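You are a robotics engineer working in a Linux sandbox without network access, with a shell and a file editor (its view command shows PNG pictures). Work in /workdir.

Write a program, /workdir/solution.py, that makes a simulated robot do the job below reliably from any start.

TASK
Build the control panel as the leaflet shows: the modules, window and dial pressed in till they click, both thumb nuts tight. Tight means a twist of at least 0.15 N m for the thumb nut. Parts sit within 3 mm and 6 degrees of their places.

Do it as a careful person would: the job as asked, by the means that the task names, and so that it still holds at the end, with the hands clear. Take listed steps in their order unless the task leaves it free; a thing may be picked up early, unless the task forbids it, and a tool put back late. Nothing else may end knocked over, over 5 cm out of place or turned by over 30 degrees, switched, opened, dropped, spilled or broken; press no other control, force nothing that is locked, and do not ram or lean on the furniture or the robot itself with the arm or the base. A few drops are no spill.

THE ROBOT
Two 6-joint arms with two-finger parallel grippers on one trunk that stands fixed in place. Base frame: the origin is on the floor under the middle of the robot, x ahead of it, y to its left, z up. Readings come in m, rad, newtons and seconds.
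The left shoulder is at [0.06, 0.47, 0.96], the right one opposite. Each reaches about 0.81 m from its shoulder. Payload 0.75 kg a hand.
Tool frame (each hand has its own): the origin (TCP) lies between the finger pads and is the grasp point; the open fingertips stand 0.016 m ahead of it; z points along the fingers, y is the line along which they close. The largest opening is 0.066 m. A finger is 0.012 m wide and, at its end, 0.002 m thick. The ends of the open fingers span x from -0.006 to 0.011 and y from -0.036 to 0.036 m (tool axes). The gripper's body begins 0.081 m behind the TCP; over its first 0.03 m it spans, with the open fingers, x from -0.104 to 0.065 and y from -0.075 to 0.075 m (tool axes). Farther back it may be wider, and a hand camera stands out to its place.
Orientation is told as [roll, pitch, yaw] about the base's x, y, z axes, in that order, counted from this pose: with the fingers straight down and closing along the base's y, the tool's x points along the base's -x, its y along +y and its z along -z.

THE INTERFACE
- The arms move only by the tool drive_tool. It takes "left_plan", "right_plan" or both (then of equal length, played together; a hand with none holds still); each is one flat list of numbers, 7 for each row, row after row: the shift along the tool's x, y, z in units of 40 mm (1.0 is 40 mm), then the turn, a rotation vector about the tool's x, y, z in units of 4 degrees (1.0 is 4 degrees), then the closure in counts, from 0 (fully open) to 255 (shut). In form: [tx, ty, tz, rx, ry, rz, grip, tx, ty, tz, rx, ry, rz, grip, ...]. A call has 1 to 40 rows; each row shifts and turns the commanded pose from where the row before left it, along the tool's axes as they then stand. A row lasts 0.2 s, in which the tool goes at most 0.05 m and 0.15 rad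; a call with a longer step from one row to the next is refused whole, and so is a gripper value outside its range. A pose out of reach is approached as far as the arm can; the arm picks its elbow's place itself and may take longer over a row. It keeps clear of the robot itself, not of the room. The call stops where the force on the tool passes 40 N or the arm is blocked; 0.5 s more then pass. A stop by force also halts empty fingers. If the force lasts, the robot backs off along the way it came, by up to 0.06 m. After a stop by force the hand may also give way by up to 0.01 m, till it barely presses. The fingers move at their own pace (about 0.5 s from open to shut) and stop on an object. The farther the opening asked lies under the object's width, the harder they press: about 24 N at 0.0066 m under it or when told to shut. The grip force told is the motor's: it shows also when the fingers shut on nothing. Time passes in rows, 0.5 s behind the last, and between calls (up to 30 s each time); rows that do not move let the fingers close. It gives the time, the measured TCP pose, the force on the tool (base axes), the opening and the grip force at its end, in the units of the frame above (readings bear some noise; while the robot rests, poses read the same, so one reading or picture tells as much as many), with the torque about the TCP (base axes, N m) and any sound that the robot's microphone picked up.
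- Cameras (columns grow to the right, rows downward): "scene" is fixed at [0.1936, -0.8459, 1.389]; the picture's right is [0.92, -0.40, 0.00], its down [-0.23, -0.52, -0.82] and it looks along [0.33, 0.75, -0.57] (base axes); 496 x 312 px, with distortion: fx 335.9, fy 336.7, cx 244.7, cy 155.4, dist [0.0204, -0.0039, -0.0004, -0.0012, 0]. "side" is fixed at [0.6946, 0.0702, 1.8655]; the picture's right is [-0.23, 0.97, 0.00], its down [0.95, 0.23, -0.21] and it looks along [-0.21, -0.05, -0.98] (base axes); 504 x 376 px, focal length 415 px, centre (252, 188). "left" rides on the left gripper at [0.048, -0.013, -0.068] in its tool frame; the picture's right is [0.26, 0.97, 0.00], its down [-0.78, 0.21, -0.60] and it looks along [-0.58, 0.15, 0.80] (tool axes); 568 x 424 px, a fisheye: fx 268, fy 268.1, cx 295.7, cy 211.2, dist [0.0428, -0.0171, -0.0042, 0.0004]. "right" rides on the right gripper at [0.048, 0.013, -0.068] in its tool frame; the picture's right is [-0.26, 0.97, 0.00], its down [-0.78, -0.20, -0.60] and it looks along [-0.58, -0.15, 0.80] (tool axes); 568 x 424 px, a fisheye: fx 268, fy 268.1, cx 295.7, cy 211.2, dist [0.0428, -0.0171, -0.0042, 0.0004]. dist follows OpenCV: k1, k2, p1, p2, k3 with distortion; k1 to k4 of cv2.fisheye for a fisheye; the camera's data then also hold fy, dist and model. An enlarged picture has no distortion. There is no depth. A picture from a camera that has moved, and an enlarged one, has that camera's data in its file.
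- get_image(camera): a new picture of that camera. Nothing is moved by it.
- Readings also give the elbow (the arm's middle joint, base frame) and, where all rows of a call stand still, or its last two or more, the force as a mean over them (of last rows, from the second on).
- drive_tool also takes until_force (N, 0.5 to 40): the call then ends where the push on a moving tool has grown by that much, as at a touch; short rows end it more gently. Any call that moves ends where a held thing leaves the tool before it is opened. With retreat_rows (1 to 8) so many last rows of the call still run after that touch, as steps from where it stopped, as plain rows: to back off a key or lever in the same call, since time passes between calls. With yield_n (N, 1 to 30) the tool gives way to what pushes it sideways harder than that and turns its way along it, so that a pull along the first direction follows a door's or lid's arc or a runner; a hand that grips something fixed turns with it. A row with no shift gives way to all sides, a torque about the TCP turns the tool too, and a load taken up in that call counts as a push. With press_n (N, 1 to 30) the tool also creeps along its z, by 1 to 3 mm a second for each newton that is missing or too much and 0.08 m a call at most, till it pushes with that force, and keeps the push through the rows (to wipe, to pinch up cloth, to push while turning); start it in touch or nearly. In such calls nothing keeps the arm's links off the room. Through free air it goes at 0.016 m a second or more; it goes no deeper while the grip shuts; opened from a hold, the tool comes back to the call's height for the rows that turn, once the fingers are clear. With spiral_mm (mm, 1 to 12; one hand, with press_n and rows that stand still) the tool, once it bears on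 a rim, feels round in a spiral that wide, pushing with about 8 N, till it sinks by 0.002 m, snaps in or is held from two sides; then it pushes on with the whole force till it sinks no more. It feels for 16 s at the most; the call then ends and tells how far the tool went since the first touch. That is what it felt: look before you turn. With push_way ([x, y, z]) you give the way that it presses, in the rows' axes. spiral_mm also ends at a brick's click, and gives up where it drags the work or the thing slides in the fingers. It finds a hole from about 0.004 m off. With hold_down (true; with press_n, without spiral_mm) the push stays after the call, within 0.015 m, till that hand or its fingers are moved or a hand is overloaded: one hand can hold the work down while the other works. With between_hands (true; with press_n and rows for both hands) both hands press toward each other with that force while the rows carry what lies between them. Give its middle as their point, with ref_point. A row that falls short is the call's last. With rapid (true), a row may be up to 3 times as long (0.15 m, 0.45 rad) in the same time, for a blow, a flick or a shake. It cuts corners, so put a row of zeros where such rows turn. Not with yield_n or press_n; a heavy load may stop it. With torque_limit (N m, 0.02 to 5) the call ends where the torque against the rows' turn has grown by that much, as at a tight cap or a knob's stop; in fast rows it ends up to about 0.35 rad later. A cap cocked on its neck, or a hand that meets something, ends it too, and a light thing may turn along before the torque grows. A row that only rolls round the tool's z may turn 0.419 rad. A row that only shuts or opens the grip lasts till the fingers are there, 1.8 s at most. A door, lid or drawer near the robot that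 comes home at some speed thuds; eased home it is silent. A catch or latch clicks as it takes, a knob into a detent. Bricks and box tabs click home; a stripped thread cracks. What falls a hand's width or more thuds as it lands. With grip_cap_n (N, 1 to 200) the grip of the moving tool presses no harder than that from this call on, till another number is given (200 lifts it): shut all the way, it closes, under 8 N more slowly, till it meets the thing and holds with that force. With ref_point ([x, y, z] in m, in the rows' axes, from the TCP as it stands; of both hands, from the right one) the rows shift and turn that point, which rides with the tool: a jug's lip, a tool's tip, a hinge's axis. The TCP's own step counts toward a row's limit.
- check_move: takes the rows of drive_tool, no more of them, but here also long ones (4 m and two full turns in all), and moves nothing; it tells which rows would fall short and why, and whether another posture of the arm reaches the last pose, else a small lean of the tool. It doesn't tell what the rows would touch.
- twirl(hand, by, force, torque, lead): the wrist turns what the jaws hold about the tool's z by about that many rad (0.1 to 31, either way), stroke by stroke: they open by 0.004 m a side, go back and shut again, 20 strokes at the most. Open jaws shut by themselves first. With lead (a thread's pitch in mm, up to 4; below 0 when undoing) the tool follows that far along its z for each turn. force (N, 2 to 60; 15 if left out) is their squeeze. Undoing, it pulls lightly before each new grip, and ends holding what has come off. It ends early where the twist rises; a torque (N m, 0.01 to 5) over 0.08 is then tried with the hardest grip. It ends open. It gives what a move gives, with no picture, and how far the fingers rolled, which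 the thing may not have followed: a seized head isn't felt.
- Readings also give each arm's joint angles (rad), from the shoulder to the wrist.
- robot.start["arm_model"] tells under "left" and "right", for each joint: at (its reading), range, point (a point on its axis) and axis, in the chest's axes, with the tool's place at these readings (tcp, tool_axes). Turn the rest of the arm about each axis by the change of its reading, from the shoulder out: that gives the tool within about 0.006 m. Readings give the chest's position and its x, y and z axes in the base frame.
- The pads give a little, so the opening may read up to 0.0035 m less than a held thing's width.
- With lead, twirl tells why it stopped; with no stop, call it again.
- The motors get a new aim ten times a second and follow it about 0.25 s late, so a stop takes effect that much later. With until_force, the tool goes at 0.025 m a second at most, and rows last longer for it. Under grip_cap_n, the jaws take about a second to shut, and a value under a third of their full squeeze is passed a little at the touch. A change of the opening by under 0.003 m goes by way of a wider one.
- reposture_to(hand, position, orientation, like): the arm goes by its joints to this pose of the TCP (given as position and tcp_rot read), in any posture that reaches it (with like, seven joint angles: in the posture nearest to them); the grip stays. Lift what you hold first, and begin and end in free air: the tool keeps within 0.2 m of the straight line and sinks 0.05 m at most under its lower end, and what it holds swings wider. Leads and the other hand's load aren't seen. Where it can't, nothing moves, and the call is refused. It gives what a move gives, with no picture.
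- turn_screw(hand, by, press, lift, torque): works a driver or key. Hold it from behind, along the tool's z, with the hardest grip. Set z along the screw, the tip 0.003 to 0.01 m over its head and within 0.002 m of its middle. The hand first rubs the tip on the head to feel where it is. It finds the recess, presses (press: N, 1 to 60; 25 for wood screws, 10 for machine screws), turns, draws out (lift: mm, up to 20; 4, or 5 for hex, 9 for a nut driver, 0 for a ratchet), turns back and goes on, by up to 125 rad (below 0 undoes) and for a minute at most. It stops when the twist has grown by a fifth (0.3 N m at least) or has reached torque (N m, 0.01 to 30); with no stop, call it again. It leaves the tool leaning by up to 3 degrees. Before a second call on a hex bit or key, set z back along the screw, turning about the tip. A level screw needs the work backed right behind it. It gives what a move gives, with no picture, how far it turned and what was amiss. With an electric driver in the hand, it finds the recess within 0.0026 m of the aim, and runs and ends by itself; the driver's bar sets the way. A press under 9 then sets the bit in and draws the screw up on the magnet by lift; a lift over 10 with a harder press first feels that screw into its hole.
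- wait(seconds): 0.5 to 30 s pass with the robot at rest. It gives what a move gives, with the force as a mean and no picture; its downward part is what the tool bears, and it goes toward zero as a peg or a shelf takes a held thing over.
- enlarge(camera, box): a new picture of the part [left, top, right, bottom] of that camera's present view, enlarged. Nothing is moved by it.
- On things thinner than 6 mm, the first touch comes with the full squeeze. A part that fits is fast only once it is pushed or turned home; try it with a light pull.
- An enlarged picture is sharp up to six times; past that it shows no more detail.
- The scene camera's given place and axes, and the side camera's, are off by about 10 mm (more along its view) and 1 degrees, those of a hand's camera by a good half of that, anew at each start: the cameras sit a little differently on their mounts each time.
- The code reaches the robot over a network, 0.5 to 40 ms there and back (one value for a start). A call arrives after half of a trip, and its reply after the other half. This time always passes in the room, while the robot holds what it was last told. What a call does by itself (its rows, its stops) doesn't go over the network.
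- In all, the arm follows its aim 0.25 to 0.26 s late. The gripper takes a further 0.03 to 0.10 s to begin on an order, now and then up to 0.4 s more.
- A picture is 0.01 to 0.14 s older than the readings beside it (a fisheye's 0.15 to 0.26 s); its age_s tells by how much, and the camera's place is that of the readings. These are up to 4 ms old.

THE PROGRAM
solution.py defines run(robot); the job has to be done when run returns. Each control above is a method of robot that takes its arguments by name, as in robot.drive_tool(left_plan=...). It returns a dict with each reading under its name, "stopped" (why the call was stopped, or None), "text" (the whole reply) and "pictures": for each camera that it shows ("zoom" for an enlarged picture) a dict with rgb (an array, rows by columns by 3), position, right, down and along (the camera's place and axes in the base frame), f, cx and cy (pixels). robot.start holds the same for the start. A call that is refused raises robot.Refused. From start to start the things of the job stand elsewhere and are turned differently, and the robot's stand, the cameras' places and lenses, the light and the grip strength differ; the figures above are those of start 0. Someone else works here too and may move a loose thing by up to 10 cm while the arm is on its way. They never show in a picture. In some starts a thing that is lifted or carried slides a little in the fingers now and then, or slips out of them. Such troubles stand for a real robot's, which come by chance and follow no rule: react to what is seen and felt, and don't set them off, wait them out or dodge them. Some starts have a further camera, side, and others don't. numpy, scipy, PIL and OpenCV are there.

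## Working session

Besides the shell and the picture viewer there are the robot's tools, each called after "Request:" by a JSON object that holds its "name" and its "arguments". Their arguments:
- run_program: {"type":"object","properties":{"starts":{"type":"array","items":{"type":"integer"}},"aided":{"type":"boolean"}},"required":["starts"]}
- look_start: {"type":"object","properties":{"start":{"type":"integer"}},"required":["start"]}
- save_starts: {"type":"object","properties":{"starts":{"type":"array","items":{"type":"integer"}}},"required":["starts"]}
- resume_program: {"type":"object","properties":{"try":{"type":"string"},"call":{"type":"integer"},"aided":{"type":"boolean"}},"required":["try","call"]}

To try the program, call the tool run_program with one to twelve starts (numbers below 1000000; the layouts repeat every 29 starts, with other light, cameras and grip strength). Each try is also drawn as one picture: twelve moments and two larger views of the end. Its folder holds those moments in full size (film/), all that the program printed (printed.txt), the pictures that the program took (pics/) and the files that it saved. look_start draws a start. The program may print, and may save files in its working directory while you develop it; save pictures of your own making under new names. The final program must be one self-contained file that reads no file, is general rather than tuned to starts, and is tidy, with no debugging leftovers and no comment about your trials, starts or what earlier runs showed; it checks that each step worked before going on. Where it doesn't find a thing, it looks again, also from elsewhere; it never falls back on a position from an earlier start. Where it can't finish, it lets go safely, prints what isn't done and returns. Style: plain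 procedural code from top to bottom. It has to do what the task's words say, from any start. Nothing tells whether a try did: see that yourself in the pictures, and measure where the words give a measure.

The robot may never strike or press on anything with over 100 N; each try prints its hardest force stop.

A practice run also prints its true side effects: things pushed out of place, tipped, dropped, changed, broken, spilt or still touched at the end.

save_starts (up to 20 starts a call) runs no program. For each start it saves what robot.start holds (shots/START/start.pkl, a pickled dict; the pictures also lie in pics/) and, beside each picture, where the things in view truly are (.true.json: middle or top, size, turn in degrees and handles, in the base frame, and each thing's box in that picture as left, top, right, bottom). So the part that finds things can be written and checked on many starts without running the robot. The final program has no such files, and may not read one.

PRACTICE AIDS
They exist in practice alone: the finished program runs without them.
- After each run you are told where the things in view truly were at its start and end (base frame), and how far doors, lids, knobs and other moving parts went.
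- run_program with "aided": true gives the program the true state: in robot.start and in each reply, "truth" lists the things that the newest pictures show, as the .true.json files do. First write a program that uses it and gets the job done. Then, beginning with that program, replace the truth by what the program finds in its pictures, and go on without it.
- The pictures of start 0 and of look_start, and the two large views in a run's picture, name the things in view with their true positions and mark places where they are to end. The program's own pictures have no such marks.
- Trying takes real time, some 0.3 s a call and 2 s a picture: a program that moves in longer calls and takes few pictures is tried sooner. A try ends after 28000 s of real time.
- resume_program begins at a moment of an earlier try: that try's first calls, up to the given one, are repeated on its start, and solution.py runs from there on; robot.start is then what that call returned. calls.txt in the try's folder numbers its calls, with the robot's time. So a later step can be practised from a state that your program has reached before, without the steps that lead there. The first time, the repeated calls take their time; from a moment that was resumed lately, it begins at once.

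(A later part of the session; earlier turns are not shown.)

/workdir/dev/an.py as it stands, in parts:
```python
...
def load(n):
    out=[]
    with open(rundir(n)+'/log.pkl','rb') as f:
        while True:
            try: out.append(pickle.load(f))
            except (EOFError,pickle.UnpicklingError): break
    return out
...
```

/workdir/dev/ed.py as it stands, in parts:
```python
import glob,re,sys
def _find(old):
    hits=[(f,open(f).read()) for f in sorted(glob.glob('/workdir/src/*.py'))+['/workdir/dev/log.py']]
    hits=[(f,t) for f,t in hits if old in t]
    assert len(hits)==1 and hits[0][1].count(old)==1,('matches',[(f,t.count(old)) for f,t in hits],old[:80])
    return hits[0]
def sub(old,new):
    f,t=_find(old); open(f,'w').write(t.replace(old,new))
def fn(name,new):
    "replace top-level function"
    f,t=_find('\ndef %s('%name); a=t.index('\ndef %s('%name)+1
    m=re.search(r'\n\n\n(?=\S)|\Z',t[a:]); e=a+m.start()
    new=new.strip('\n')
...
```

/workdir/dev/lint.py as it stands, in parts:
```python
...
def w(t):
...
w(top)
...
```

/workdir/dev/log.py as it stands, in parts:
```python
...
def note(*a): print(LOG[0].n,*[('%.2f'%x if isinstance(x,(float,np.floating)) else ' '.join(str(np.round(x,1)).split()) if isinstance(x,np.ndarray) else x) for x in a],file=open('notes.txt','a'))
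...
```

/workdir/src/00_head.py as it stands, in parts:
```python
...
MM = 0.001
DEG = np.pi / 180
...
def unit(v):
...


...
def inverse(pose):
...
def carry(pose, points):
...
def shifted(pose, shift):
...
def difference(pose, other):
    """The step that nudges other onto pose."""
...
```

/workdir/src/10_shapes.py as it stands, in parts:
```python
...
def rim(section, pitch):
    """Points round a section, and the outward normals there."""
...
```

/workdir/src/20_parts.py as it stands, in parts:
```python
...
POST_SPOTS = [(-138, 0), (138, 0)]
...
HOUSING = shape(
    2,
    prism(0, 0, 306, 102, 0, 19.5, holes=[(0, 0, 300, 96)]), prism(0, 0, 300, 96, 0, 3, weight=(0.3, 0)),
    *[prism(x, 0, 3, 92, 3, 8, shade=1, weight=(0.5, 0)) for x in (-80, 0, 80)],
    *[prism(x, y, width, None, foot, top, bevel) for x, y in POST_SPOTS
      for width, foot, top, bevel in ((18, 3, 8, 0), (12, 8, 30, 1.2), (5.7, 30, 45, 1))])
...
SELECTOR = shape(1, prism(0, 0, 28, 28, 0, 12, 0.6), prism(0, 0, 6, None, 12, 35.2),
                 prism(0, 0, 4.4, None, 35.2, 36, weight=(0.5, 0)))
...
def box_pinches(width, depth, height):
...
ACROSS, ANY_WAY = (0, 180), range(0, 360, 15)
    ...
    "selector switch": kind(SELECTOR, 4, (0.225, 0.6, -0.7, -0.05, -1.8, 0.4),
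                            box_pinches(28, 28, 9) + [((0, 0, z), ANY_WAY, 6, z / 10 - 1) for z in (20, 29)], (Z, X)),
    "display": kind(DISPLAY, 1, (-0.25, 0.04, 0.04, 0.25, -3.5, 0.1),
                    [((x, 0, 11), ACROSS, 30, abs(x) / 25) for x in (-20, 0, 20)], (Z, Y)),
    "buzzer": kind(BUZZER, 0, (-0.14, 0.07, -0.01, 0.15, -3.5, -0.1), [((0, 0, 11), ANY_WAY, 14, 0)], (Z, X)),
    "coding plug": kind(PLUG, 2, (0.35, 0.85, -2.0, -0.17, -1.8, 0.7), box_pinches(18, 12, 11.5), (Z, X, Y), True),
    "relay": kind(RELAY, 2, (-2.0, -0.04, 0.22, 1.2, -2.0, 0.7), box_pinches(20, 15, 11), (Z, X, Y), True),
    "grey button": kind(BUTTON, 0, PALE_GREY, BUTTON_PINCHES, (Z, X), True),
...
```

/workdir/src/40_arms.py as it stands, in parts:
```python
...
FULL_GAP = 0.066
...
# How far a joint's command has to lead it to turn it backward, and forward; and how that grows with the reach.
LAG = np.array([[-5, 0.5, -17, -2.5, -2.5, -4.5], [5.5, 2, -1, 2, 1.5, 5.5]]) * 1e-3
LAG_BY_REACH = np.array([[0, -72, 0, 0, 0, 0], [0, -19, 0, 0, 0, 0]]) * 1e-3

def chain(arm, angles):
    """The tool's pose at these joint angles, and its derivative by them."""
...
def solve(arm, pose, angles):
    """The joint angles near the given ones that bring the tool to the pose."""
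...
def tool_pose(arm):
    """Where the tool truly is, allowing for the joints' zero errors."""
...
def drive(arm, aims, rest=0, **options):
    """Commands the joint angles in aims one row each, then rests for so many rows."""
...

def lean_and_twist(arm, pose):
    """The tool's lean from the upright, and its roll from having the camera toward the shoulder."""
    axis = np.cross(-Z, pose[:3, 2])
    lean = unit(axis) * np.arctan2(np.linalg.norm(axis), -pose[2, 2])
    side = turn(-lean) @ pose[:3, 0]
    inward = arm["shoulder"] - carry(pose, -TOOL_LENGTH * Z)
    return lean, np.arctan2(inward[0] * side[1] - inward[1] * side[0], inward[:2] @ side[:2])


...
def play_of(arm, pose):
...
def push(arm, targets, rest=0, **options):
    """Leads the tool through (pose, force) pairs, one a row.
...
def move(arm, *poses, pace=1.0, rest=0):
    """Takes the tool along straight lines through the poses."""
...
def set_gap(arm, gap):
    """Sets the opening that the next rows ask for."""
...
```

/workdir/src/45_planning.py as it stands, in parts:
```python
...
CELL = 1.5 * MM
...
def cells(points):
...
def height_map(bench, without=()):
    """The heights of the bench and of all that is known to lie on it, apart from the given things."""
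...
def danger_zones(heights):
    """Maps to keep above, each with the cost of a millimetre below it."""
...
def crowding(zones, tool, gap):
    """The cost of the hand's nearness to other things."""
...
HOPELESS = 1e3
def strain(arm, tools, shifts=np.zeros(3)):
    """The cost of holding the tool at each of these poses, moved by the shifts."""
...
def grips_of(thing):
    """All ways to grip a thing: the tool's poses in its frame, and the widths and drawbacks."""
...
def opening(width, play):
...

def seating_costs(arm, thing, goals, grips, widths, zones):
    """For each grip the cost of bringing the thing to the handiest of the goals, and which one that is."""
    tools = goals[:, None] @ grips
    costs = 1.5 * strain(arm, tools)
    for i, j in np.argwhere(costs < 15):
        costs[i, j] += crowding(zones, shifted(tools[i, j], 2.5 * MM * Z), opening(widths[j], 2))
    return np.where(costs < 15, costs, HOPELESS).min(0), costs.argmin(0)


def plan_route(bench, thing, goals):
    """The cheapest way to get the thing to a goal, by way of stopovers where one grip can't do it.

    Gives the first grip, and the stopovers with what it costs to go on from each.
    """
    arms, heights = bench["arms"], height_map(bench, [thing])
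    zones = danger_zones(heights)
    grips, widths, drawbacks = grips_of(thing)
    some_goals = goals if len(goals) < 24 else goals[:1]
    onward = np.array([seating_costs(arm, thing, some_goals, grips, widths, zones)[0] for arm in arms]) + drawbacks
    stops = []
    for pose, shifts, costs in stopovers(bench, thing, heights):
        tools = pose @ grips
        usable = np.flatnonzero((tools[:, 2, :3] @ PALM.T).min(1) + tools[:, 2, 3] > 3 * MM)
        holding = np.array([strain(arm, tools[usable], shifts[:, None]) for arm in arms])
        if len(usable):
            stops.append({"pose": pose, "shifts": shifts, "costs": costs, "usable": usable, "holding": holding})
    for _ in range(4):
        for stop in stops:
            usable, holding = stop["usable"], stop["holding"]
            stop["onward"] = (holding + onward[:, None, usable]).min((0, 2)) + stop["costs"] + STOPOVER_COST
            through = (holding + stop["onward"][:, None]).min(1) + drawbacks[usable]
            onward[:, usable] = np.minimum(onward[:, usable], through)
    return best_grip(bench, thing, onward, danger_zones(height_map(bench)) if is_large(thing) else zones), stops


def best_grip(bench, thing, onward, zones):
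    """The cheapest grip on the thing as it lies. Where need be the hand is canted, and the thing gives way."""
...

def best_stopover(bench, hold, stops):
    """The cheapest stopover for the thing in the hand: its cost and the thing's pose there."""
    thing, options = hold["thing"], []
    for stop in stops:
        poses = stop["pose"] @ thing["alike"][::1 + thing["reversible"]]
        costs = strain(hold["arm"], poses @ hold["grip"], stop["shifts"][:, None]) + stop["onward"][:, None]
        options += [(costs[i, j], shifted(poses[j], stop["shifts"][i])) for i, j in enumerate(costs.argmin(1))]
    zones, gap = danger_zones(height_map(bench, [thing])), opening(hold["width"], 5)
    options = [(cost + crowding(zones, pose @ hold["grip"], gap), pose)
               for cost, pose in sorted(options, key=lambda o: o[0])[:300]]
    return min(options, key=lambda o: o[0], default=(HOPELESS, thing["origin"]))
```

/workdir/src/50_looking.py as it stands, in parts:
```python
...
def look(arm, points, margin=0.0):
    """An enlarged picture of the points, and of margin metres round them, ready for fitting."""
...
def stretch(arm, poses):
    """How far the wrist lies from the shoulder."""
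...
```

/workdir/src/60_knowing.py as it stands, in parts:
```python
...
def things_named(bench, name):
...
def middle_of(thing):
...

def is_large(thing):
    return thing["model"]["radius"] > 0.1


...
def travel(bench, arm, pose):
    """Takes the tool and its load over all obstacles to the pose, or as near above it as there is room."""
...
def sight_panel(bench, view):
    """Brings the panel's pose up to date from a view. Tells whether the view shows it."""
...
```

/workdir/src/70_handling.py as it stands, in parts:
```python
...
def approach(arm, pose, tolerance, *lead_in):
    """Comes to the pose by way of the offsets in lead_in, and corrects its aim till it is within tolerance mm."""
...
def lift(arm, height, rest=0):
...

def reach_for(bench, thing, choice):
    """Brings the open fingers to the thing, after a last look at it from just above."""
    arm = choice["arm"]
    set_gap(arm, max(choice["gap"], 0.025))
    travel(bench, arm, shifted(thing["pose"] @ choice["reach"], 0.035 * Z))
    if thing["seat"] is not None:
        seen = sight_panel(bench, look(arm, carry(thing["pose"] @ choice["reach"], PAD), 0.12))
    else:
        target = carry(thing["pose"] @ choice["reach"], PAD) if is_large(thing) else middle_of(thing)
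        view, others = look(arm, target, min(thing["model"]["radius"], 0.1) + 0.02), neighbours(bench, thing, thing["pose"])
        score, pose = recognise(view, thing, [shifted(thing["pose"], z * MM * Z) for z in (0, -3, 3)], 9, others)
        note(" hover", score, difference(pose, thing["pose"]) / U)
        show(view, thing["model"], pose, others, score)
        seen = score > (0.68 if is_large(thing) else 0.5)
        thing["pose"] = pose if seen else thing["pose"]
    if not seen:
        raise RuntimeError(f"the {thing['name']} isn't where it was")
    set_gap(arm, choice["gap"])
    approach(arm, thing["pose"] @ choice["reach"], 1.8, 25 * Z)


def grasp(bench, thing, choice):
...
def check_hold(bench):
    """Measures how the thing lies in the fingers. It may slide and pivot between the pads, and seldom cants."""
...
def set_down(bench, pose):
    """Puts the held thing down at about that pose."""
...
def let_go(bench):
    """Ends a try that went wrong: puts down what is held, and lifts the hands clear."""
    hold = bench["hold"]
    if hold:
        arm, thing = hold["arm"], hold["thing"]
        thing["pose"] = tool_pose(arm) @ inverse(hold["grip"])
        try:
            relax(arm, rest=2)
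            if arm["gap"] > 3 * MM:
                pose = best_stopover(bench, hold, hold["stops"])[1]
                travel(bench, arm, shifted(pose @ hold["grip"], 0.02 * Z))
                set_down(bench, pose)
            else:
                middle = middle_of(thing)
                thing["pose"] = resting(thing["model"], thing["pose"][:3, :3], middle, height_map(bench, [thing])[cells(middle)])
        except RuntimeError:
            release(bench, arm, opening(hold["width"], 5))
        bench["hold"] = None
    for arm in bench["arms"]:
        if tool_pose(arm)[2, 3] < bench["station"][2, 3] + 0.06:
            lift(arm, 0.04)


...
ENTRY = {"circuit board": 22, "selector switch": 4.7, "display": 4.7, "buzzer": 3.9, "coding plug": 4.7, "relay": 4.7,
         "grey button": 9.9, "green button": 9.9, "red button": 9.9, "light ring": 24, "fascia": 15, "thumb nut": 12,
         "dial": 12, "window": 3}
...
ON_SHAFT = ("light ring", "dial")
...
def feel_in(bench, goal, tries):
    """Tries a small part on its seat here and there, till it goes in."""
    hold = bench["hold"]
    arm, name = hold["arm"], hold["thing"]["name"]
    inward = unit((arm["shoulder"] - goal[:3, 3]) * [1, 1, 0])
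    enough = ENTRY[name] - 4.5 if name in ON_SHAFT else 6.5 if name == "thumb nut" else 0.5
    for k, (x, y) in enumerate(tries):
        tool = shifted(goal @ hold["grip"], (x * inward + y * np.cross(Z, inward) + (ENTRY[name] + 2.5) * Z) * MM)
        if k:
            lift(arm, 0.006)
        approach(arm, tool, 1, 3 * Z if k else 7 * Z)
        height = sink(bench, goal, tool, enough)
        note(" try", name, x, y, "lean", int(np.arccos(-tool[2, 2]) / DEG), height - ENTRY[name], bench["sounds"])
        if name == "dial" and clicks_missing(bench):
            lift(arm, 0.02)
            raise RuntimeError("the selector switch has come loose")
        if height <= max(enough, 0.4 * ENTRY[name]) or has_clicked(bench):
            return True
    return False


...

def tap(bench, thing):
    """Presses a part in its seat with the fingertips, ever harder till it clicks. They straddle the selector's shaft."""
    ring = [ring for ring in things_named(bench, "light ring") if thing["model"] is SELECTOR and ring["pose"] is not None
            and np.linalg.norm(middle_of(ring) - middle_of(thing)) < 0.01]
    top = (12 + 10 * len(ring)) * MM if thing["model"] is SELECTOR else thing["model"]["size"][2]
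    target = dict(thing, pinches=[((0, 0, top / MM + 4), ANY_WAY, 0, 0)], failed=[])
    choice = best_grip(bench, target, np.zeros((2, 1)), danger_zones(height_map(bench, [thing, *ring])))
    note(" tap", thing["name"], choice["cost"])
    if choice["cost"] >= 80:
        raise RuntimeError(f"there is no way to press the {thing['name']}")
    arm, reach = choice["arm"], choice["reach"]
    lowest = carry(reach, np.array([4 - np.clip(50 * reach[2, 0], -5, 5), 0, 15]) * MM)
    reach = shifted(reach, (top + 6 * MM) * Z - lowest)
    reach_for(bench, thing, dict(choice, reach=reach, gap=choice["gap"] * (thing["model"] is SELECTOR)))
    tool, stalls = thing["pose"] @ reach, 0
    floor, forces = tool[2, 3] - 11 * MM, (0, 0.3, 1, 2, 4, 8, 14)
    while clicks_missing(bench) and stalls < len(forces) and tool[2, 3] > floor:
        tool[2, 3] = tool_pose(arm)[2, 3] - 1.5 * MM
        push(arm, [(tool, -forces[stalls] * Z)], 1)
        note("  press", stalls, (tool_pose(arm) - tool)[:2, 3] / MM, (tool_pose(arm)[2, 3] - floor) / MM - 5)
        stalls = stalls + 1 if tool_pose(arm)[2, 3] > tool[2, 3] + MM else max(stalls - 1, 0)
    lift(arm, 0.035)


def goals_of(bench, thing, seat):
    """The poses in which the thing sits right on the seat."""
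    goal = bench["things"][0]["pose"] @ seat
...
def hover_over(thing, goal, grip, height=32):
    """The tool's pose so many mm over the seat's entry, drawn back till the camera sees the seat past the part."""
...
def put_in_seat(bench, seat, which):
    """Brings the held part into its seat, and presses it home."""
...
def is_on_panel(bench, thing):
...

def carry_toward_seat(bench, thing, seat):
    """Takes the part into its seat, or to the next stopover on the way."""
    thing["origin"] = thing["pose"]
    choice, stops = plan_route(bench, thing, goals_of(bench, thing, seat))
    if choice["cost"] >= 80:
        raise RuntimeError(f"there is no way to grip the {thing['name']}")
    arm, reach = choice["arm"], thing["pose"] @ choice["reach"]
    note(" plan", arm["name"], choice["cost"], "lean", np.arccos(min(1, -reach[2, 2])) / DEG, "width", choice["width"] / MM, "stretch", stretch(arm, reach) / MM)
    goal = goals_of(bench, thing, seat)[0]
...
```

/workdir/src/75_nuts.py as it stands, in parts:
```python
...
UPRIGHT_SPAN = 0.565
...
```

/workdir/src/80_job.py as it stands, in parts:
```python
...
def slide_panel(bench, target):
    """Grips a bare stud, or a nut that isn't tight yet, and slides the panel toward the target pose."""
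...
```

```bash
cd /workdir; cat > tmp/lag3.py <<'E'
import pickle,numpy as np
np.set_printoptions(precision=1,suppress=True,linewidth=200)
D=pickle.load(open('tmp/lag2.pkl','rb'))
key=np.array([d[0]+d[1] for d in D]); first=np.array([d[3] for d in D]); miss=np.array([d[4] for d in D]); lag=np.array([d[5] for d in D]); dq=np.array([d[7]-d[6] for d in D])*1e3
r=np.array([np.hypot(*d[8][:2]) for d in D]); held=np.array([d[10]>8 for d in D]); q=np.array([d[7] for d in D])
def rep(name,m,j):
    y=lag[m,j]; A=np.c_[np.ones(m.sum()),r[m]-.45]; c=np.linalg.lstsq(A,y,rcond=None)[0]; e=y-A@c
    ks=key[m]; med={k:np.median(e[ks==k]) for k in set(ks) if (ks==k).sum()>=5}
    w=np.array([e[i]-med[k] for i,k in enumerate(ks) if k in med])
    mad=lambda x:1.48*np.median(np.abs(x-np.median(x)))
    print(name,'j',j+1,'n',m.sum(),'coef',c,'total %.1f between %.1f within %.1f (sd %.1f)'%(mad(e),np.std(list(med.values())),mad(w),w.std()))
for j in range(6):
    rep('short+',~first&(dq[:,j]>2.5),j); rep('short-',~first&(dq[:,j]<-2.5),j); rep('first ',first,j)
for nm,m in (('first',first),('second',~first&np.roll(first,1)),('later',~first&~np.roll(first,1))):
    p=np.array([d[8] for d in D])[m]; u=p[:,:2]/r[m,None]; e=np.c_[(miss[m,:2]*u).sum(1),np.cross(u,miss[m,:2]),miss[m,2]]
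    print(nm,m.sum(),'radial,tang,z median',np.median(e,0),'p16',np.percentile(e,16,0),'p84',np.percentile(e,84,0),'p98',np.percentile(e,[2,98],0).ravel())
E
python3 tmp/lag3.py
```

```text
short+ j 1 n 152 coef [4.4 1. ] total 1.5 between 0.5 within 1.5 (sd 1.6)
short- j 1 n 184 coef [-4.5 -0.7] total 1.6 between 1.6 within 1.5 (sd 1.6)
first  j 1 n 1624 coef [ 0.2 -1.6] total 6.5 between 2.9 within 5.8 (sd 5.0)
short+ j 2 n 411 coef [ -6.2 -24.7] total 4.2 between 2.1 within 3.4 (sd 5.6)
short- j 2 n 426 coef [-35.2 -42.3] total 4.9 between 2.9 within 4.3 (sd 7.5)
first  j 2 n 1624 coef [ -6.9 -31.2] total 5.8 between 2.6 within 5.3 (sd 7.5)
short+ j 3 n 499 coef [ 0.8 -5.3] total 8.6 between 5.8 within 7.8 (sd 9.3)
short- j 3 n 891 coef [-17.3  13.7] total 8.0 between 4.2 within 7.2 (sd 9.9)
first  j 3 n 1624 coef [-3.7 -5.8] total 10.2 between 4.8 within 8.9 (sd 10.2)
short+ j 4 n 587 coef [-0.1  0. ] total 3.0 between 1.6 within 3.0 (sd 4.0)
short- j 4 n 514 coef [-2.3 12.2] total 3.0 between 1.7 within 2.7 (sd 3.5)
first  j 4 n 1624 coef [-0.3  2.1] total 4.3 between 1.8 within 3.7 (sd 4.8)
short+ j 5 n 943 coef [  0.3 -24.1] total 6.4 between 3.7 within 5.7 (sd 6.5)
short- j 5 n 663 coef [-1.3 -6.5] total 5.9 between 3.7 within 4.9 (sd 6.0)
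first  j 5 n 1624 coef [-1.3 -9.3] total 6.9 between 3.1 within 6.0 (sd 6.6)
short+ j 6 n 487 coef [ 3.6 -1.5] total 4.3 between 1.9 within 3.1 (sd 4.2)
short- j 6 n 548 coef [-3.  -0.7] total 3.0 between 1.7 within 3.0 (sd 4.4)
first  j 6 n 1624 coef [0.1 2.7] total 6.4 between 2.5 within 5.8 (sd 6.2)
first 1624 radial,tang,z median [ 0.6 -0.1  1.1] p16 [-0.7 -1.3 -0.5] p84 [1.8 1.1 2.8] p98 [-2.1 -2.5 -3.2  3.2  2.7  5.2]
second 1250 radial,tang,z median [0.6 0.  1.1] p16 [-0.6 -0.9 -0.4] p84 [1.5 0.9 2.3] p98 [-1.8 -2.1 -3.   2.5  2.3  3.8]
later 1407 radial,tang,z median [0.3 0.1 0.8] p16 [-0.9 -0.8 -1.3] p84 [1.2 0.9 1.9] p98 [-1.9 -2.  -3.4  2.1  2.2  3.1]/workdir/tmp/lag3.py:15: DeprecationWarning: Arrays of 2-dimensional vectors are deprecated. Use arrays of 3-dimensional vectors instead. (deprecated in NumPy 2.0)
  p=np.array([d[8] for d in D])[m]; u=p[:,:2]/r[m,None]; e=np.c_[(miss[m,:2]*u).sum(1),np.cross(u,miss[m,:2]),miss[m,2]]
```

```bash
cd /workdir; sed -n 1,60p src/20_parts.py; cat dev/p1.py | head -40; ls shots | tr '\n' ' '
```

```text
# ---------------------------------------------------------------- the kit
# A part's x runs along the panel to the right, its y to the back, its z up from its foot.

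BUTTON_SPOTS = [(-24, -25), (4, -25), (32, -25), (60, -25), (94, -25), (100, 22)]
POST_SPOTS = [(-138, 0), (138, 0)]


def socket(x, y, width, depth, top):
    outer = (width + 5.7, None) if depth is None else (width + 5.35, depth + 5.35)
    inner = (width + 0.8, None if depth is None else depth + 0.8)
    return prism(x, y, *outer, 2, top, holes=[(x, y, *inner)], shade=1, weight=(1, 0.3))


def chamfered(width, height, chamfer):
    return (prism(0, 0, width, None, chamfer, height - chamfer),
            prism(0, 0, width - 2 * chamfer, None, 0, chamfer, weight=(0, 0.3)),
            prism(0, 0, width - 2 * chamfer, None, height - chamfer, height, weight=(0.3, 0)))


def digit(x):
    return prism(x, 0.3, 12.4, 16.5, 17.95, 17.95, holes=[(x, 4.3, 9.6, 5.8), (x, -3.3, 9.6, 6.5)], shade=1,
                 weight=(0.5, 0))


STATION = shape(
    3,
    prism(0, 22, 897, 500, -9, 0, weight=(0.3, 0)),
    *[prism(x, y, 23, None, 0, 6, holes=[(x, y, 15, None)]) for x in (-310, -260, -210) for y in (-27.7, 27.7)],
    *[prism(x, -137, 8, 80, 0, 9) for x in (-98, 81)], *[prism(247.5, y, 112, 8, 0, 9) for y in (-132, 57.5)])
HOUSING = shape(
    2,
    prism(0, 0, 306, 102, 0, 19.5, holes=[(0, 0, 300, 96)]), prism(0, 0, 300, 96, 0, 3, weight=(0.3, 0)),
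    *[prism(x, 0, 3, 92, 3, 8, shade=1, weight=(0.5, 0)) for x in (-80, 0, 80)],
    *[prism(x, y, width, None, foot, top, bevel) for x, y in POST_SPOTS
      for width, foot, top, bevel in ((18, 3, 8, 0), (12, 8, 30, 1.2), (5.7, 30, 45, 1))])
BOARD = shape(
    2,
    prism(0, 0, 296, 92, 0, 2, holes=[(x, y, 13, None) for x, y in POST_SPOTS], weight=(1, 0)),
    *[socket(x, y, 14, None, 11.9) for x, y in BUTTON_SPOTS],
    socket(-54, -29, 14, None, 5.9), socket(124, -28, 18, 12, 6.7), socket(32, 20, 80, 30, 6.7),
    socket(-85, 0, 28, 28, 6.7), socket(-122, 27, 20, 15, 6.7), socket(-122, -27, 20, 15, 6.7),
    prism(-35, 18, 26, 24, 2, 19, 0.6), prism(128, 34, 8, None, 2, 12, 0.6), prism(-58, 37, 8, None, 2, 12, 0.6))
FASCIA = shape(
    2,
    prism(0, 0, 306, 102, 10, 13, weight=(1, 0),
          holes=[(-85, 0, 41.3, None), (32, 20, 71.4, 23.5), *[(x, y, 6.6, None) for x, y in POST_SPOTS],
                 *[(x, y, 15.3, None) for x, y in BUTTON_SPOTS]]),
    prism(0, 0, 306, 102, 0, 10, holes=[(0, 0, 300, 96)], weight=(0, 0.3)))
SELECTOR = shape(1, prism(0, 0, 28, 28, 0, 12, 0.6), prism(0, 0, 6, None, 12, 35.2),
                 prism(0, 0, 4.4, None, 35.2, 36, weight=(0.5, 0)))
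DISPLAY = shape(1.5, prism(0, 0, 80, 30, 0, 18, 0.6), prism(0, -10, 70.6, 2.1, 17.95, 17.95, shade=1),
                digit(-19.4), digit(0.4), digit(17.4))
BUZZER = shape(0.7, *chamfered(14, 15, 1), prism(0, 0, 3.1, None, 14.97, 14.97, shade=1, weight=(2, 0)))
PLUG = shape(1, prism(0, 0, 18, 12, 0, 17, 0.6))
RELAY = shape(1, prism(0, 0, 20, 15, 0, 16, 0.6))
BUTTON = shape(0.8, *chamfered(14, 30, 1.5))
RING = shape(1, prism(0, 0, 37, None, 0, 1.5, holes=[(0, 0, 8.3, None)], weight=(0, 0)),
             prism(0, 0, 40, None, 1.5, 8.5, holes=[(0, 0, 6.8, None)]),
from rp import *
import time
def why(arm,tools):
    side, along = tools[:3, 0], tools[:3, 2]; wrist = tools[:3, 3] - TOOL_LENGTH * along - arm["shoulder"]; span=np.hypot(*wrist[:2]); length=np.linalg.norm(wrist)
    rise, crook = np.arctan2(wrist[2], span), np.arccos(min(length / ARM_LENGTH, 1))
    return 'len %.3f span %.2f up %.0f lean %.0f wx %.2f wz %.2f rack %.3f strain %.1f'%(length,span,(rise+crook)/DEG,np.arccos(-along[2])/DEG,wrist[0],wrist[2],np.linalg.norm(from_rack(arm,tools)),strain(arm,tools))
def case(run,n,k):
    b=full(state(run,n)); name,place=STEPS[k]; seat=frame(None,np.array(place)*MM); spot=carry(b['things'][0]['pose'],seat[:3,3])
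    t=min([t for t in things_named(b,name) if t['seat'] is None],key=lambda t:9 if t['pose'] is None else np.linalg.norm(middle_of(t)-spot)); t['origin']=t['pose']
    t0=time.time(); goals=goals_of(b,t,seat); c,stops=plan_route(b,t,goals); zones=danger_zones(height_map(b,[t])); grips,w,dr=grips_of(t)
    print(run,name,middle_of(t)*1e3,'tilt %.0f'%(np.arccos(t['pose'][2,2])/DEG),'seat',spot[:2]*1e3,'cost %.1f'%c['cost'],'seating',[round(seating_costs(a,t,goals[:4],grips,w,zones)[0].min(),1) for a in b['arms']],'%.1fs'%(time.time()-t0))
    g=best_grip(b,t,np.zeros((2,len(grips))),zones)
    if 'arm' in g: print('   grip alone %.1f'%g['cost'],g['arm']['name'],why(g['arm'],t['pose']@g['reach']),'crowd %.1f'%crowding(zones,t['pose']@g['reach'],g['gap']))
    return b,t,c
if __name__=='__main__':
  for s,n,k in ((1,70,0),(14,70,0),(8,123,0),(4,300,5),(15,192,5),(16,318,7),(20,373,5),(2,348,5)): case((28,s),n,k)
0 1 10 11 12 13 14 15 16 17 18 19 2 20 21 22 23 24 25 26 27 28 3 4 5 6 7 8 9 
```

```bash
cd /workdir/dev; python3 - <<'E'
from ed import *
sub('''LAG = np.array([[-5, 0.5, -17, -2.5, -2.5, -4.5], [5.5, 2, -1, 2, 1.5, 5.5]]) * 1e-3
LAG_BY_REACH = np.array([[0, -72, 0, 0, 0, 0], [0, -19, 0, 0, 0, 0]]) * 1e-3''',
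'''LAG = np.array([[-4.8, -7, -18, -2.5, -3, -4], [5, 6, -2.5, 1.5, 0.8, 4.5]]) * 1e-3
LAG_BY_REACH = np.array([[0, -59, 0, 0, 0, 0], [0, -29, 0, 0, 0, 0]]) * 1e-3''')
sub('box_pinches(28, 28, 9)','box_pinches(28, 28, 10)')
sub('[((x, 0, 11), ACROSS, 30,','[((x, 0, 13), ACROSS, 30,')
sub('[((0, 0, 11), ANY_WAY, 14, 0)], (Z, X)),\n    "coding','[((0, 0, 11.5), ANY_WAY, 14, 0)], (Z, X)),\n    "coding')
sub('box_pinches(18, 12, 11.5)','box_pinches(18, 12, 12.5)')
sub('box_pinches(20, 15, 11)','box_pinches(20, 15, 12)')
fn('seating_costs','''def seating_costs(arm, thing, goals, grips, widths, zones):
    """For each grip the cost of bringing the thing to the handiest of the goals, and which one that is."""
    tools = goals[:, None] @ grips
    costs = 1.5 * strain(arm, tools)
    for i, j in np.argwhere(costs < 15):
        costs[i, j] += crowding(zones, shifted(tools[i, j], 2.5 * MM * Z), opening(widths[j], 2))
        if ENTRY[thing["name"]] < 5:
            costs[i, j] += 2 * crowding(zones[:1], shifted(tools[i, j], 0.5 * MM * Z), widths[j])
    return np.where(costs < 15, costs, HOPELESS).min(0), costs.argmin(0)
''')
fn('tap','''def tap(bench, thing):
    """Presses a part in its seat with the fingertips, ever harder till it is heard. They straddle the selector's shaft."""
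    straddling = thing["model"] is SELECTOR
    ring = [ring for ring in things_named(bench, "light ring") if straddling and is_near(ring, middle_of(thing), 0.01)]
    top = (12 + 10 * len(ring)) * MM if straddling else thing["model"]["size"][2]
    target = dict(thing, pinches=[((0, 0, top / MM + 4), ANY_WAY, 9 * straddling, 0)], failed=[])
    choice = best_grip(bench, target, np.zeros((2, 1)), danger_zones(height_map(bench, [thing, *ring])))
    note(" tap", thing["name"], choice["cost"])
    if choice["cost"] >= 80:
        raise RuntimeError(f"there is no way to press the {thing['name']}")
    arm, reach = choice["arm"], choice["reach"]
    # The soft arm pushes outward as it pushes down, so its way slants inward.
    way = (0.35 * toward_shoulder(arm, middle_of(thing)) - Z) * MM
    lowest = carry(reach, np.array([4 - np.clip(50 * reach[2, 0], -5, 5), 0, 15]) * MM)
    reach = shifted(reach, top * Z - lowest - 7 * way @ thing["pose"][:3, :3])
    heard = len(bench["sounds"])
    reach_for(bench, thing, dict(choice, reach=reach, gap=18 * MM * straddling))
    push(arm, [(shifted(tool_pose(arm), 1.5 * way), np.zeros(3))])
    step = np.linalg.solve(chain(arm, arm["angles"])[1], np.r_[way, 0, 0, 0])
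    for size in [0.8] * 16 + [2] * 5:
        if len(bench["sounds"]) == heard:
            drive(arm, [arm["angles"] + arm["lag"] + size * step])
            note("  press", difference(tool_pose(arm), thing["pose"] @ reach)[:3] / MM - 7 * way / MM, np.round(arm["lag"] * 1e3))
    lift_off(arm)
    lift(arm, 0.035)
''')
sub('''def reach_for(bench''','''def lift_off(arm):
    """Takes the load off the fingertips by the shoulder alone, so that they don't scrape."""
    lag = arm["lag"].copy()
    lag[1] = play_of(arm, tool_pose(arm))[0, 1] - 0.008
    drive(arm, [arm["angles"] + lag])


def reach_for(bench''')
sub('''def lean_and_twist(arm''','''def toward_shoulder(arm, point):
    return unit((arm["shoulder"] - point) * [1, 1, 0])


def lean_and_twist(arm''')
sub('''    inward = unit((arm["shoulder"] - goal[:3, 3]) * [1, 1, 0])
''','''    inward = toward_shoulder(arm, goal[:3, 3])
''')
sub('''def is_large(thing''','''def is_near(thing, point, distance):
    return thing["pose"] is not None and np.linalg.norm(middle_of(thing) - point) < distance


def is_large(thing''')
sub('''(ENTRY[name] + 2.5) * Z) * MM)
        if k:
            lift(arm, 0.006)
        approach(arm, tool, 1, 3 * Z if k else 7 * Z)''','''(ENTRY[name] + 2.5 + (name in ON_SHAFT)) * Z) * MM)
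        if k:
            lift(arm, 0.006)
        else:
            move(arm, shifted(tool, 12 * MM * Z), shifted(tool, 6 * MM * Z), pace=0.4)
        approach(arm, tool, 1, 3 * Z)''')
fn('carry_toward_seat','''def plan_grip(bench, thing, goals):
    thing["origin"] = thing["pose"]
    choice, stops = plan_route(bench, thing, goals)
    if choice["cost"] >= 80:
        raise RuntimeError(f"there is no way to grip the {thing['name']}")
    reach = thing["pose"] @ choice["reach"]
    note(" plan", choice["arm"]["name"], choice["cost"], "lean", np.arccos(min(1, -reach[2, 2])) / DEG, "width", choice["width"] / MM, "stretch", stretch(choice["arm"], reach) / MM)
    return dict(choice, thing=thing, stops=stops)


def pick_up(bench, hold):
    """Grips and lifts the thing. The grip counts as failed till the thing has been put down well."""
    thing = hold["thing"]
    thing["failed"].append((thing["pose"] @ hold["reach"])[:3, :3])
    grasp(bench, thing, hold)
    thing["handled"], bench["hold"] = True, hold
    lift(hold["arm"], 0.03, 2)
    check_hold(bench)


def put_down(bench, pose):
    hold = bench["hold"]
    travel(bench, hold["arm"], shifted(pose @ hold["grip"], 0.02 * Z))
    check_hold(bench)
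    set_down(bench, pose)
    hold["thing"]["failed"].pop()


def put_aside(bench, thing):
    """Takes the thing to a free place on the mat."""
    hold = plan_grip(bench, thing, thing["pose"][None])
    pick_up(bench, hold)
    put_down(bench, best_stopover(bench, hold)[1])


def carry_toward_seat(bench, thing, seat):
    """Takes the part into its seat, or to the next stopover on the way."""
    hold = plan_grip(bench, thing, goals_of(bench, thing, seat))
    arm, goal = hold["arm"], goals_of(bench, thing, seat)[0]
    hides_panel = is_large(thing) and is_on_panel(bench, thing)
    if is_large(thing) and not hides_panel and strain(arm, goal @ hold["grip"]) < 15:
        set_gap(arm, FULL_GAP)
        travel(bench, arm, hover_over(thing, goal, hold["grip"], 110))
        if not sight_panel(bench, look(arm, goal[:3, 3], 0.2)):
            raise RuntimeError("the panel isn't where it was")
    pick_up(bench, hold)
    zones = danger_zones(height_map(bench, [thing]))
    (cost,), (which,) = seating_costs(arm, thing, goals_of(bench, thing, seat), hold["grip"][None], [hold["width"]], zones)
    detour, pose = best_stopover(bench, hold)
    note(" seat cost", cost, "detour", detour)
    if cost < detour + 1.5 and not hides_panel:
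        put_in_seat(bench, seat, which)
        thing["failed"].pop()
    else:
        put_down(bench, pose)
''')
sub('def best_stopover(bench, hold, stops):','def best_stopover(bench, hold):')
sub('''    for stop in stops:
        poses = stop["pose"] @ thing["alike"]''','''    for stop in hold["stops"]:
        poses = stop["pose"] @ thing["alike"]''')
sub('best_stopover(bench, hold, hold["stops"])','best_stopover(bench, hold)')
E
cd ..; cat dev/log.py; cat build.sh; cat src/50_looking.py | sed -n 1,110p
```

```text
import pickle, time, os
np.set_printoptions(precision=2,suppress=True,linewidth=200)
LOG=[]
class Log:
    def __init__(s,robot):
        s.r=robot; s.start=robot.start; s.Refused=robot.Refused; s.f=open('log.pkl','wb'); s.put('start',{},robot.start); s.last=robot.start; s.n=0; s.shown=0; LOG.append(s)
    def put(s,name,kw,r):
        q={k:(v if k!='pictures' else {c:{a:b for a,b in p.items() if a!='rgb'} for c,p in v.items()}) for k,v in r.items()}
        pickle.dump((name,kw,q,time.time()),s.f); s.f.flush()
    def __getattr__(s,name):
        def f(**kw):
            r=getattr(s.r,name)(**kw); s.put(name,kw,r); s.n+=1
            if 'left_position' in r:
                s.last=r
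                x=[l for l in r['text'].split('\n') if l.strip() and not l.startswith(('left_','right_','time','chest','left joints','right joints','stops so far'))]
                if x and name not in('enlarge','get_image'): note('   TEXT',' | '.join(x)[:400])
            return r
        return f
U=np.repeat([MM,DEG],3)
def note(*a): print(LOG[0].n,*[('%.2f'%x if isinstance(x,(float,np.floating)) else ' '.join(str(np.round(x,1)).split()) if isinstance(x,np.ndarray) else x) for x in a],file=open('notes.txt','a'))
def calls(bench):
    b=dict(bench,fixtures=None,arms=[dict(a,robot=None) for a in bench['arms']],things=[{k:v for k,v in t.items() if k not in KINDS[t['name']]} for t in bench['things']])
    pickle.dump(b,open('state%04d.pkl'%LOG[0].n,'wb'))
    return '%d t=%d cpu=%d'%(LOG[0].n,LOG[0].last['time'],time.process_time())
def show(view,model,pose,others,score):
    pickle.dump((LOG[0].n,[k for k in KINDS if KINDS[k]['model'] is model],pose,[([k for k in KINDS if KINDS[k]['model'] is m][0],p) for m,p in others],score),open('shown.pkl','ab'))
    im=(255*(np.clip(view['smooth'],0,255)/255)**.7).astype(np.uint8)[...,::-1].copy()
    for u in outline(view,model,pose,others,limit=900)['pixels']: cv2.circle(im,tuple(int(x) for x in np.round(u*16)),12,(255,0,255),-1,cv2.LINE_AA,4)
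    cv2.putText(im,'%d %.2f'%(LOG[0].n,score),(4,28),0,1,(0,255,255),2); cv2.imwrite('v%04d.jpg'%LOG[0].n,im)
def truth(arm,name):
    if 'truth' not in arm['robot'].start: return
    T=arm['robot'].get_image(camera='side' if 'side' in arm['robot'].start['pictures'] else 'scene')['truth']
    H=[t for t in T if t['name']=='panel housing']; C=[t for t in T if t['name'].replace('push ','').replace(' module','')==name]
    if H and C:
        H=H[0]; t=min(C,key=lambda t:np.linalg.norm(t['centre']-tool_pose(arm)[:3,3])); d=turn(-Z*H['yaw']*DEG)@(np.array(t['centre'])-H['centre'])
        note('   TRUE',name,d[:2]/MM,'foot',(t['foot_top_z'][0]-.749)/MM,'yaw',t['yaw']-H['yaw'],'tilt',t['tilt'],'housing',H['centre'][:2],H['yaw'])
def resume(robot,blob,n,aided):
    import base64
    b=pickle.loads(base64.b64decode(blob)); robot.n=n
    if aided: robot.start=dict(robot.start,truth=[],pictures={})
    for a in b['arms']: a['robot']=robot
    b['things']=[dict(KINDS[t['name']],**t) for t in b['things']]; K=b['station']
    F=b['fixtures']=ground(K,MAP_SPOTS).astype(np.float32); stamp(F,STATION,K); stamp(F,LEAFLET,K@LEAFLET_STAND); robot.last={'time':0}
    return b
cd /workdir; cat src/*.py dev/log.py > solution.py; echo "ONLY=${1:-range(19)}" >> solution.py; python3 -c "import solution"; python3 dev/lint.py


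# ---------------------------------------------------------------- looking with the hands

REACH = 0.585


def finger_shape(gap):
    """The fingers' outline as the hand's own camera sees it."""
    rows = []
    for side in (-1, 1):
        corner = on_finger(FINGER, side, gap)
        for i, j, outward, face, count in ((0, 4, -X, -side * Y, 24), (0, 1, Z, -side * Y, 10), (2, 6, side * Y, X, 24)):
            for point in np.linspace(corner[i], corner[j], 2 * count + 1)[1::2]:
                rows.append([*point, *unit(corner[j] - corner[i]), *outward, *face, 0, -1, 1])
    return {"edges": np.array(rows), "solids": []}


def picture_pose(picture):
    axes = np.transpose([picture["right"], picture["down"], picture["along"]])
    return frame(turn(turn_vector(axes)), picture["position"])


def camera_mount(arm, errors):
    return nudged(arm["mount"], errors[6:])


def look(arm, points, margin=0.0):
    """An enlarged picture of the points, and of margin metres round them, ready for fitting."""
    lens = arm["lens"]
    mount = camera_mount(arm, arm["errors"])
    seen = carry(inverse(tool_pose(arm) @ mount), np.atleast_2d(points))
    angle = np.arctan2(np.linalg.norm(seen[:, :2], axis=1), seen[:, 2])[:, None].clip(0, 1.2)
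    radius = lens["f"] * angle * np.polyval([*lens["dist"][::-1], 1], angle ** 2)
    pixels = [lens["cx"], lens["cy"]] + radius * unit(seen[:, :2])
    border = lens["f"] * np.arctan(margin / np.linalg.norm(seen, axis=1, keepdims=True))
    height, width = lens["rgb"].shape[:2]
    low = np.clip((pixels - border).min(0), [50, 0], [width - 110, height - 80])
    high = np.clip((pixels + border).max(0), low + 80, [width - 30, height])
    picture = arm["robot"].enlarge(camera=arm["name"], box=[float(v) for v in (*low, *high)])["pictures"]["zoom"]
    aim = arm["angles"] + arm["lag"]
    arm["angles"] = solve(arm, picture_pose(picture) @ inverse(arm["mount"]), arm["angles"])
    arm["lag"] = aim - arm["angles"]
    view = dict(make_view(picture, tool_pose(arm) @ mount), target=np.atleast_2d(points).mean(0), white=arm["white"])
    covered = np.zeros(view["free"].shape, np.uint8)
    for side in (-1, 1):
        for piece in (FINGER, KNUCKLE):
            corners = project(view, carry(inverse(mount), on_finger(piece, side, arm["gap"])))
            cv2.fillConvexPoly(covered, cv2.convexHull(corners.clip(-2e4, 2e4).astype(np.int32)), 1)
    view["free"] = cv2.distanceTransform(1 - covered, cv2.DIST_L2, 3) > 2 + 0.006 * view["f"]
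    return view


def stretch(arm, poses):
    """How far the wrist lies from the shoulder."""
    return np.linalg.norm(poses[..., :3, 3] - TOOL_LENGTH * poses[..., :3, 2] - arm["shoulder"], axis=-1)


def viewpoint(arm, target, distance, twist=0.0, lean=-12.0, roll=0.0, slant=20.0):
    """A pose in reach from which the camera sees the target, slant degrees off the fingers' direction.

    The tool leans outward by lean degrees, or by more where the target is too far for that.
    """
    eye = camera_mount(arm, arm["errors"])[:3, 3]
    spot = eye + distance * (np.cos(slant * DEG) * Z - np.sin(slant * DEG) * unit(eye * [1, 1, 0]))
    outward = unit((target - arm["shoulder"]) * [1, 1, 0])
    for lean in np.arange(lean, 60, 2):
        leaning = (lean * np.cross(-Z, outward) + roll * outward) * DEG
        pose = posed(arm, target, leaning, twist * DEG)
        pose = shifted(pose, target - carry(pose, spot))
        if stretch(arm, pose) < REACH - 0.015:
            break
    return pose


def park(arm):
    """Takes the arm up and aside, clear of the other one."""
    pose = tool_pose(arm)
    wrist = carry(pose, -TOOL_LENGTH * Z) - arm["shoulder"]
    raised = unit(wrist * [1, 1, 0]) * min(np.linalg.norm(wrist[:2]), 0.53) + max(wrist[2], 0.13) * Z
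    home = posed(arm, arm["shoulder"] + [0.28, 0, 0.02], np.zeros(3), 0.0)
    if np.linalg.norm(difference(home, pose)[:3]) > 0.04:
        move(arm, shifted(pose, raised - wrist), home)


# ---------------------------------------------------------------- calibration

BENCH_GUESS = 0.75
# Views of the board: distance, twist, lean, roll, slant.
CALIBRATION_VIEWS = [(0.24, 0, -10, 0, 20), (0.22, 35, 5, 8, 20), (0.20, 80, -5, 18, 22), (0.21, 135, 22, 0, 18),
                     (0.18, 45, 22, -14, 12), (0.21, -25, -12, -16, 22), (0.20, -85, 12, 0, 20)]


def green_patch(view):
    """Poses at which the largest green patch of the picture could be the board."""
    red, green, blue = np.log(view["smooth"] + 6).transpose(2, 0, 1)
    lit = green > np.median(green)
    patch = (green - red > np.median((green - red)[lit]) + 0.2) & (green - blue > np.median((green - blue)[lit]) + 0.1)
    labels, count = ndimage.label(ndimage.binary_closing(ndimage.binary_opening(patch), iterations=4))
    if not count:
        return []
    pixels = np.argwhere(labels == 1 + np.argmax(np.bincount(labels.ravel())[1:]))[:, ::-1]
    middle, sides, angle = cv2.minAreaRect(on_level(view, pixels, BENCH_GUESS + 0.01)[:, :2].astype(np.float32))
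    yaw = angle * DEG + (np.pi / 2 if sides[1] > sides[0] else 0)
    eye = view["pose"][:3, 3]
    return [frame(turn(Z * (yaw + half)), eye + scale * ([*middle, BENCH_GUESS + 0.01] - eye))
            for scale in (1, 0.296 / max(*sides, 0.15)) for half in (0, np.pi)]


def calibrate(arms, sightings, board):
```

```bash
cd /workdir/dev; python3 - <<'E'
from ed import *
fn('handiest_place','''def clearance(pose, points, shifts):
    """How near the panel comes to each of the points as it slides from the pose by each of the shifts."""
    spots = carry(inverse(pose), points - np.linspace(0, shifts, 30)[..., None, :])
    return np.linalg.norm(np.maximum(np.abs(spots[..., :2]) - HOUSING["size"][:2] / 2, 0), axis=-1).min(0)


def handiest_place(bench, seats, leeway):
    """The shift of the panel that brings the seats best into reach, what is gained by it, and the parts in its way."""
    pose, station = bench["things"][0]["pose"], bench["station"]
    heights = height_map(bench, [thing for thing in bench["things"] if thing["seat"] is not None or not is_large(thing)])
    room = cv2.distanceTransform((np.abs(heights - station[2, 3]) < MM).astype(np.uint8), cv2.DIST_L2, 3) * CELL
    border = carry(pose, rim(HOUSING["solids"][0]["section"], 4 * MM)[0])
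    x, y = np.mgrid[-0.25:0.251:0.005, -0.15:0.031:0.005].reshape(2, -1)
    shifts = np.vstack([np.zeros(3), np.c_[x, y, 0 * x] @ station[:3, :3].T])
    parts = [thing for thing in bench["things"] if thing["seat"] is None and thing["pose"] is not None and not is_large(thing)]
    gaps = clearance(pose, np.reshape([middle_of(part) for part in parts], (-1, 3)), shifts)
    in_way = gaps < np.minimum(gaps[0] - MM, [part["model"]["radius"] + 0.01 for part in parts])
    spots = carry(pose, np.array(seats) * MM) + shifts[:, None]
    spans = np.min([np.linalg.norm((spots - arm["shoulder"])[..., :2], axis=2) for arm in bench["arms"]], 0)
    costs = ((np.maximum(spans - UPRIGHT_SPAN, 0) / leeway) ** 2).mean(1) + np.linalg.norm(shifts, axis=1) / 0.2 + 0.4 * in_way.sum(1)
    needed = min(room[cells(border)].min() - MM, 7 * MM)
    for i in np.argsort(costs):
        if room[cells(border + np.linspace(0, shifts[i], 30)[:, None])].min() >= needed:
            return shifts[i], costs[0] - costs[i], [part for part, blocking in zip(parts, in_way[i]) if blocking]
''')
fn('slide_panel','''def slide_panel(bench, shift):
    """Grips a bare stud, or a nut that isn't tight yet, and slides the panel along by it."""
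    housing, loose = bench["things"][0], []
    start, housing["pinches"] = housing["pose"], []
    for x, y in POST_SPOTS:
        nuts = [nut for nut in things_named(bench, "thumb nut") if is_near(nut, carry(start, np.array([x, y, 42]) * MM), 0.012)]
        if not nuts or nuts[0]["seat"] is None:
            housing["pinches"].append(((x, y, 45), ANY_WAY, 22, 0) if nuts else ((x, y, 40), ANY_WAY, 6, 0))
            loose += nuts
    grips = grips_of(housing)[0]
    onward = np.array([strain(arm, shifted(start, shift) @ grips) for arm in bench["arms"]])
    choice = best_grip(bench, housing, onward, danger_zones(height_map(bench, [housing, *loose])))
''')
E
cd ..; git -C /workdir status 2>&1 | head -2; grep -n "slide panel\|slid panel" runs/029_*/notes.txt | cut -c6-120 | head -60
```

```text
bash: line 281: git: command not found
029_start1/notes.txt:106:170  slide panel right 0.46 [-15.1 4.7 0. 0. 0. -0. ]
029_start1/notes.txt:111:180  slid panel [-7.7 3.5 -0.1 -0. 0.4 2.5]
029_start1/notes.txt:112:180  slide panel right 0.32 [-14.8 -10.3 0. 0. 0. 0. ]
029_start1/notes.txt:117:190  slid panel [-5.9 -0.2 -0.3 0.1 -0. 2.5]
029_start1/notes.txt:118:190  slide panel right 0.32 [-10. -0.2 0. 0. 0. 0. ]
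029_start1/notes.txt:123:200  slid panel [-3.8 -0.2 0. 0. 0. 2.1]
029_start1/notes.txt:575:762  slide panel right 0.03 [-4.9 -5.1 0. 0. -0. 0. ]
029_start1/notes.txt:580:772  slid panel [-2.2 -2.6 -0.1 0. 0.2 0.7]
029_start10/notes.txt:56:99  slide panel right 0.20 [-29.9 -5.5 0. 0. 0. 0. ]
029_start10/notes.txt:61:109  slid panel [-12.5 0.2 -0.5 -0.1 -0.2 5.6]
029_start10/notes.txt:443:619  slide panel right 0.01 [ -25.7 -245.5 0. 0. 0. 0. ]
029_start10/notes.txt:449:631  slid panel [ 3.1 -1.7 -0.6 -0.1 -0.2 -1.1]
029_start14/notes.txt:55:99  slide panel right 0.36 [-35. -15. 0. 0. 0. 0.]
029_start14/notes.txt:60:109  slid panel [-14. -1. -0.4 -0.2 -0.3 6. ]
029_start14/notes.txt:61:109  slide panel right 0.02 [-10. -10. 0. 0. 0. 0.]
029_start14/notes.txt:66:119  slid panel [-3.7 -2.2 0.2 0. 0. 1.4]
029_start14/notes.txt:521:688  slide panel right 0.34 [-5. 70. 0. 0. 0. 0.]
029_start14/notes.txt:527:699  slid panel [-8.2 8.7 -0.5 -0.1 -0.2 -0.4]
029_start14/notes.txt:528:699  slide panel right 0.34 [-10. 10. 0. 0. 0. 0.]
029_start14/notes.txt:534:710  slid panel [-5.9 4.2 0.7 0. -0. 0.9]
029_start14/notes.txt:535:710  slide panel right 0.34 [0. 5. 0. 0. 0. 0.]
029_start14/notes.txt:541:721  slid panel [-3.3 3.8 0.1 -0. 0. -1. ]
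029_start14/notes.txt:542:721  slide panel right 0.34 [-10. 0. 0. 0. 0. 0.]
029_start14/notes.txt:551:736  slid panel [-8.2 0.3 -0.1 -0. 0. 0.5]
029_start14/notes.txt:565:754  slide panel right 0.34 [-5. 5. 0. 0. 0. 0.]
029_start14/notes.txt:570:764  slid panel [-5.8 6.9 -0.1 0. 0. -0.4]
029_start14/notes.txt:571:764  slide panel right 0.34 [-5. 5. 0. 0. 0. 0.]
029_start14/notes.txt:576:774  slid panel [-5.9 6.5 0.2 0. 0. -0.3]
029_start14/notes.txt:577:774  slide panel right 0.34 [-10. 5. 0. 0. 0. 0.]
029_start14/notes.txt:583:785  slid panel [-6.8 4.9 -0.1 -0. -0. 1. ]
029_start14/notes.txt:584:785  slide panel right 0.34 [-5. 5. 0. 0. 0. 0.]
029_start14/notes.txt:589:795  slid panel [-4.8 5.2 -0. 0. -0. -0. ]
029_start14/notes.txt:609:823  slide panel right 0.33 [-5. 10. 0. 0. 0. 0.]
029_start14/notes.txt:614:834  slid panel [-6. 10. 0.8 -0.1 0.1 -0.1]
029_start14/notes.txt:615:834  slide panel right 0.34 [-10. 15. 0. 0. 0. 0.]
029_start14/notes.txt:620:844  slid panel [-7.5 5.7 -0.2 0. 0. 0.7]
029_start14/notes.txt:621:844  slide panel right 0.34 [-40. 15. 0. 0. 0. 0.]
029_start14/notes.txt:628:855  slid panel [-33.7 14. -0.1 0. -0. 1.3]
029_start14/notes.txt:629:855  slide panel right 0.33 [-30. 25. 0. 0. 0. 0.]
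029_start14/notes.txt:635:865  slid panel [-30.6 11. -1.3 -0.3 -0.2 -0.2]
029_start19/notes.txt:107:163  slide panel right 0.00 [-50. -0.4 0. -0. 0. -0. ]
029_start19/notes.txt:113:173  slid panel [-30.7 3.1 -0.2 0.1 -0.2 11.8]
029_start19/notes.txt:621:816  slide panel right 0.00 [-30.2 24.7 0. -0. 0. 0. ]
029_start19/notes.txt:627:826  slid panel [-35.5 12.1 0.4 0.1 -0. 4.1]
029_start19/notes.txt:628:826  slide panel right 0.00 [-35.2 24.7 0. 0. 0. 0. ]
029_start19/notes.txt:638:840  slid panel [-47.5 32. -0.6 -0.1 -0.1 9.1]
029_start19/notes.txt:639:840  slide panel right 0.00 [-60.4 44.5 0. 0. 0. 0. ]
029_start19/notes.txt:646:852  slid panel [-80.5 63.6 0.1 -0. -0.1 17. ]
029_start19/notes.txt:693:919  slide panel right 0.33 [-61.5 169.5 0. 0. 0. 0. ]
029_start19/notes.txt:704:932  slide panel right 0.04 [-61.5 169.5 0. 0. 0. 0. ]
029_start19/notes.txt:709:934  slide panel right 0.04 [-61.5 169.5 0. 0. 0. 0. ]
029_start19/notes.txt:718:943  slide panel right 0.33 [-61.3 149.5 0. 0. 0. 0. ]
029_start19/notes.txt:723:945  slide panel right 0.33 [-61.3 149.5 0. 0. 0. 0. ]
029_start19/notes.txt:728:947  slide panel right 0.33 [-61.3 149.5 0. 0. 0. 0. ]
029_start2/notes.txt:69:117  slide panel right 0.00 [-30. 0.3 0. 0. 0. 0. ]
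029_start2/notes.txt:76:129  slid panel [-14.4 2.2 -0.1 0. -0.2 5.1]
029_start2/notes.txt:624:827  slide panel right 0.01 [ -22.1 -244.8 0. 0. 0. 0. ]
029_start2/notes.txt:631:840  slid panel [-0.6 -6.7 0.5 0. -0.1 -0.2]
029_start22/notes.txt:379:505  slide panel right 0.00 [-17.4 -75.7 0. 0. 0. 0. ]
029_start22/notes.txt:385:516  slid panel [-3.2 -4.5 -0.4 -0. -0. 1.9]
```

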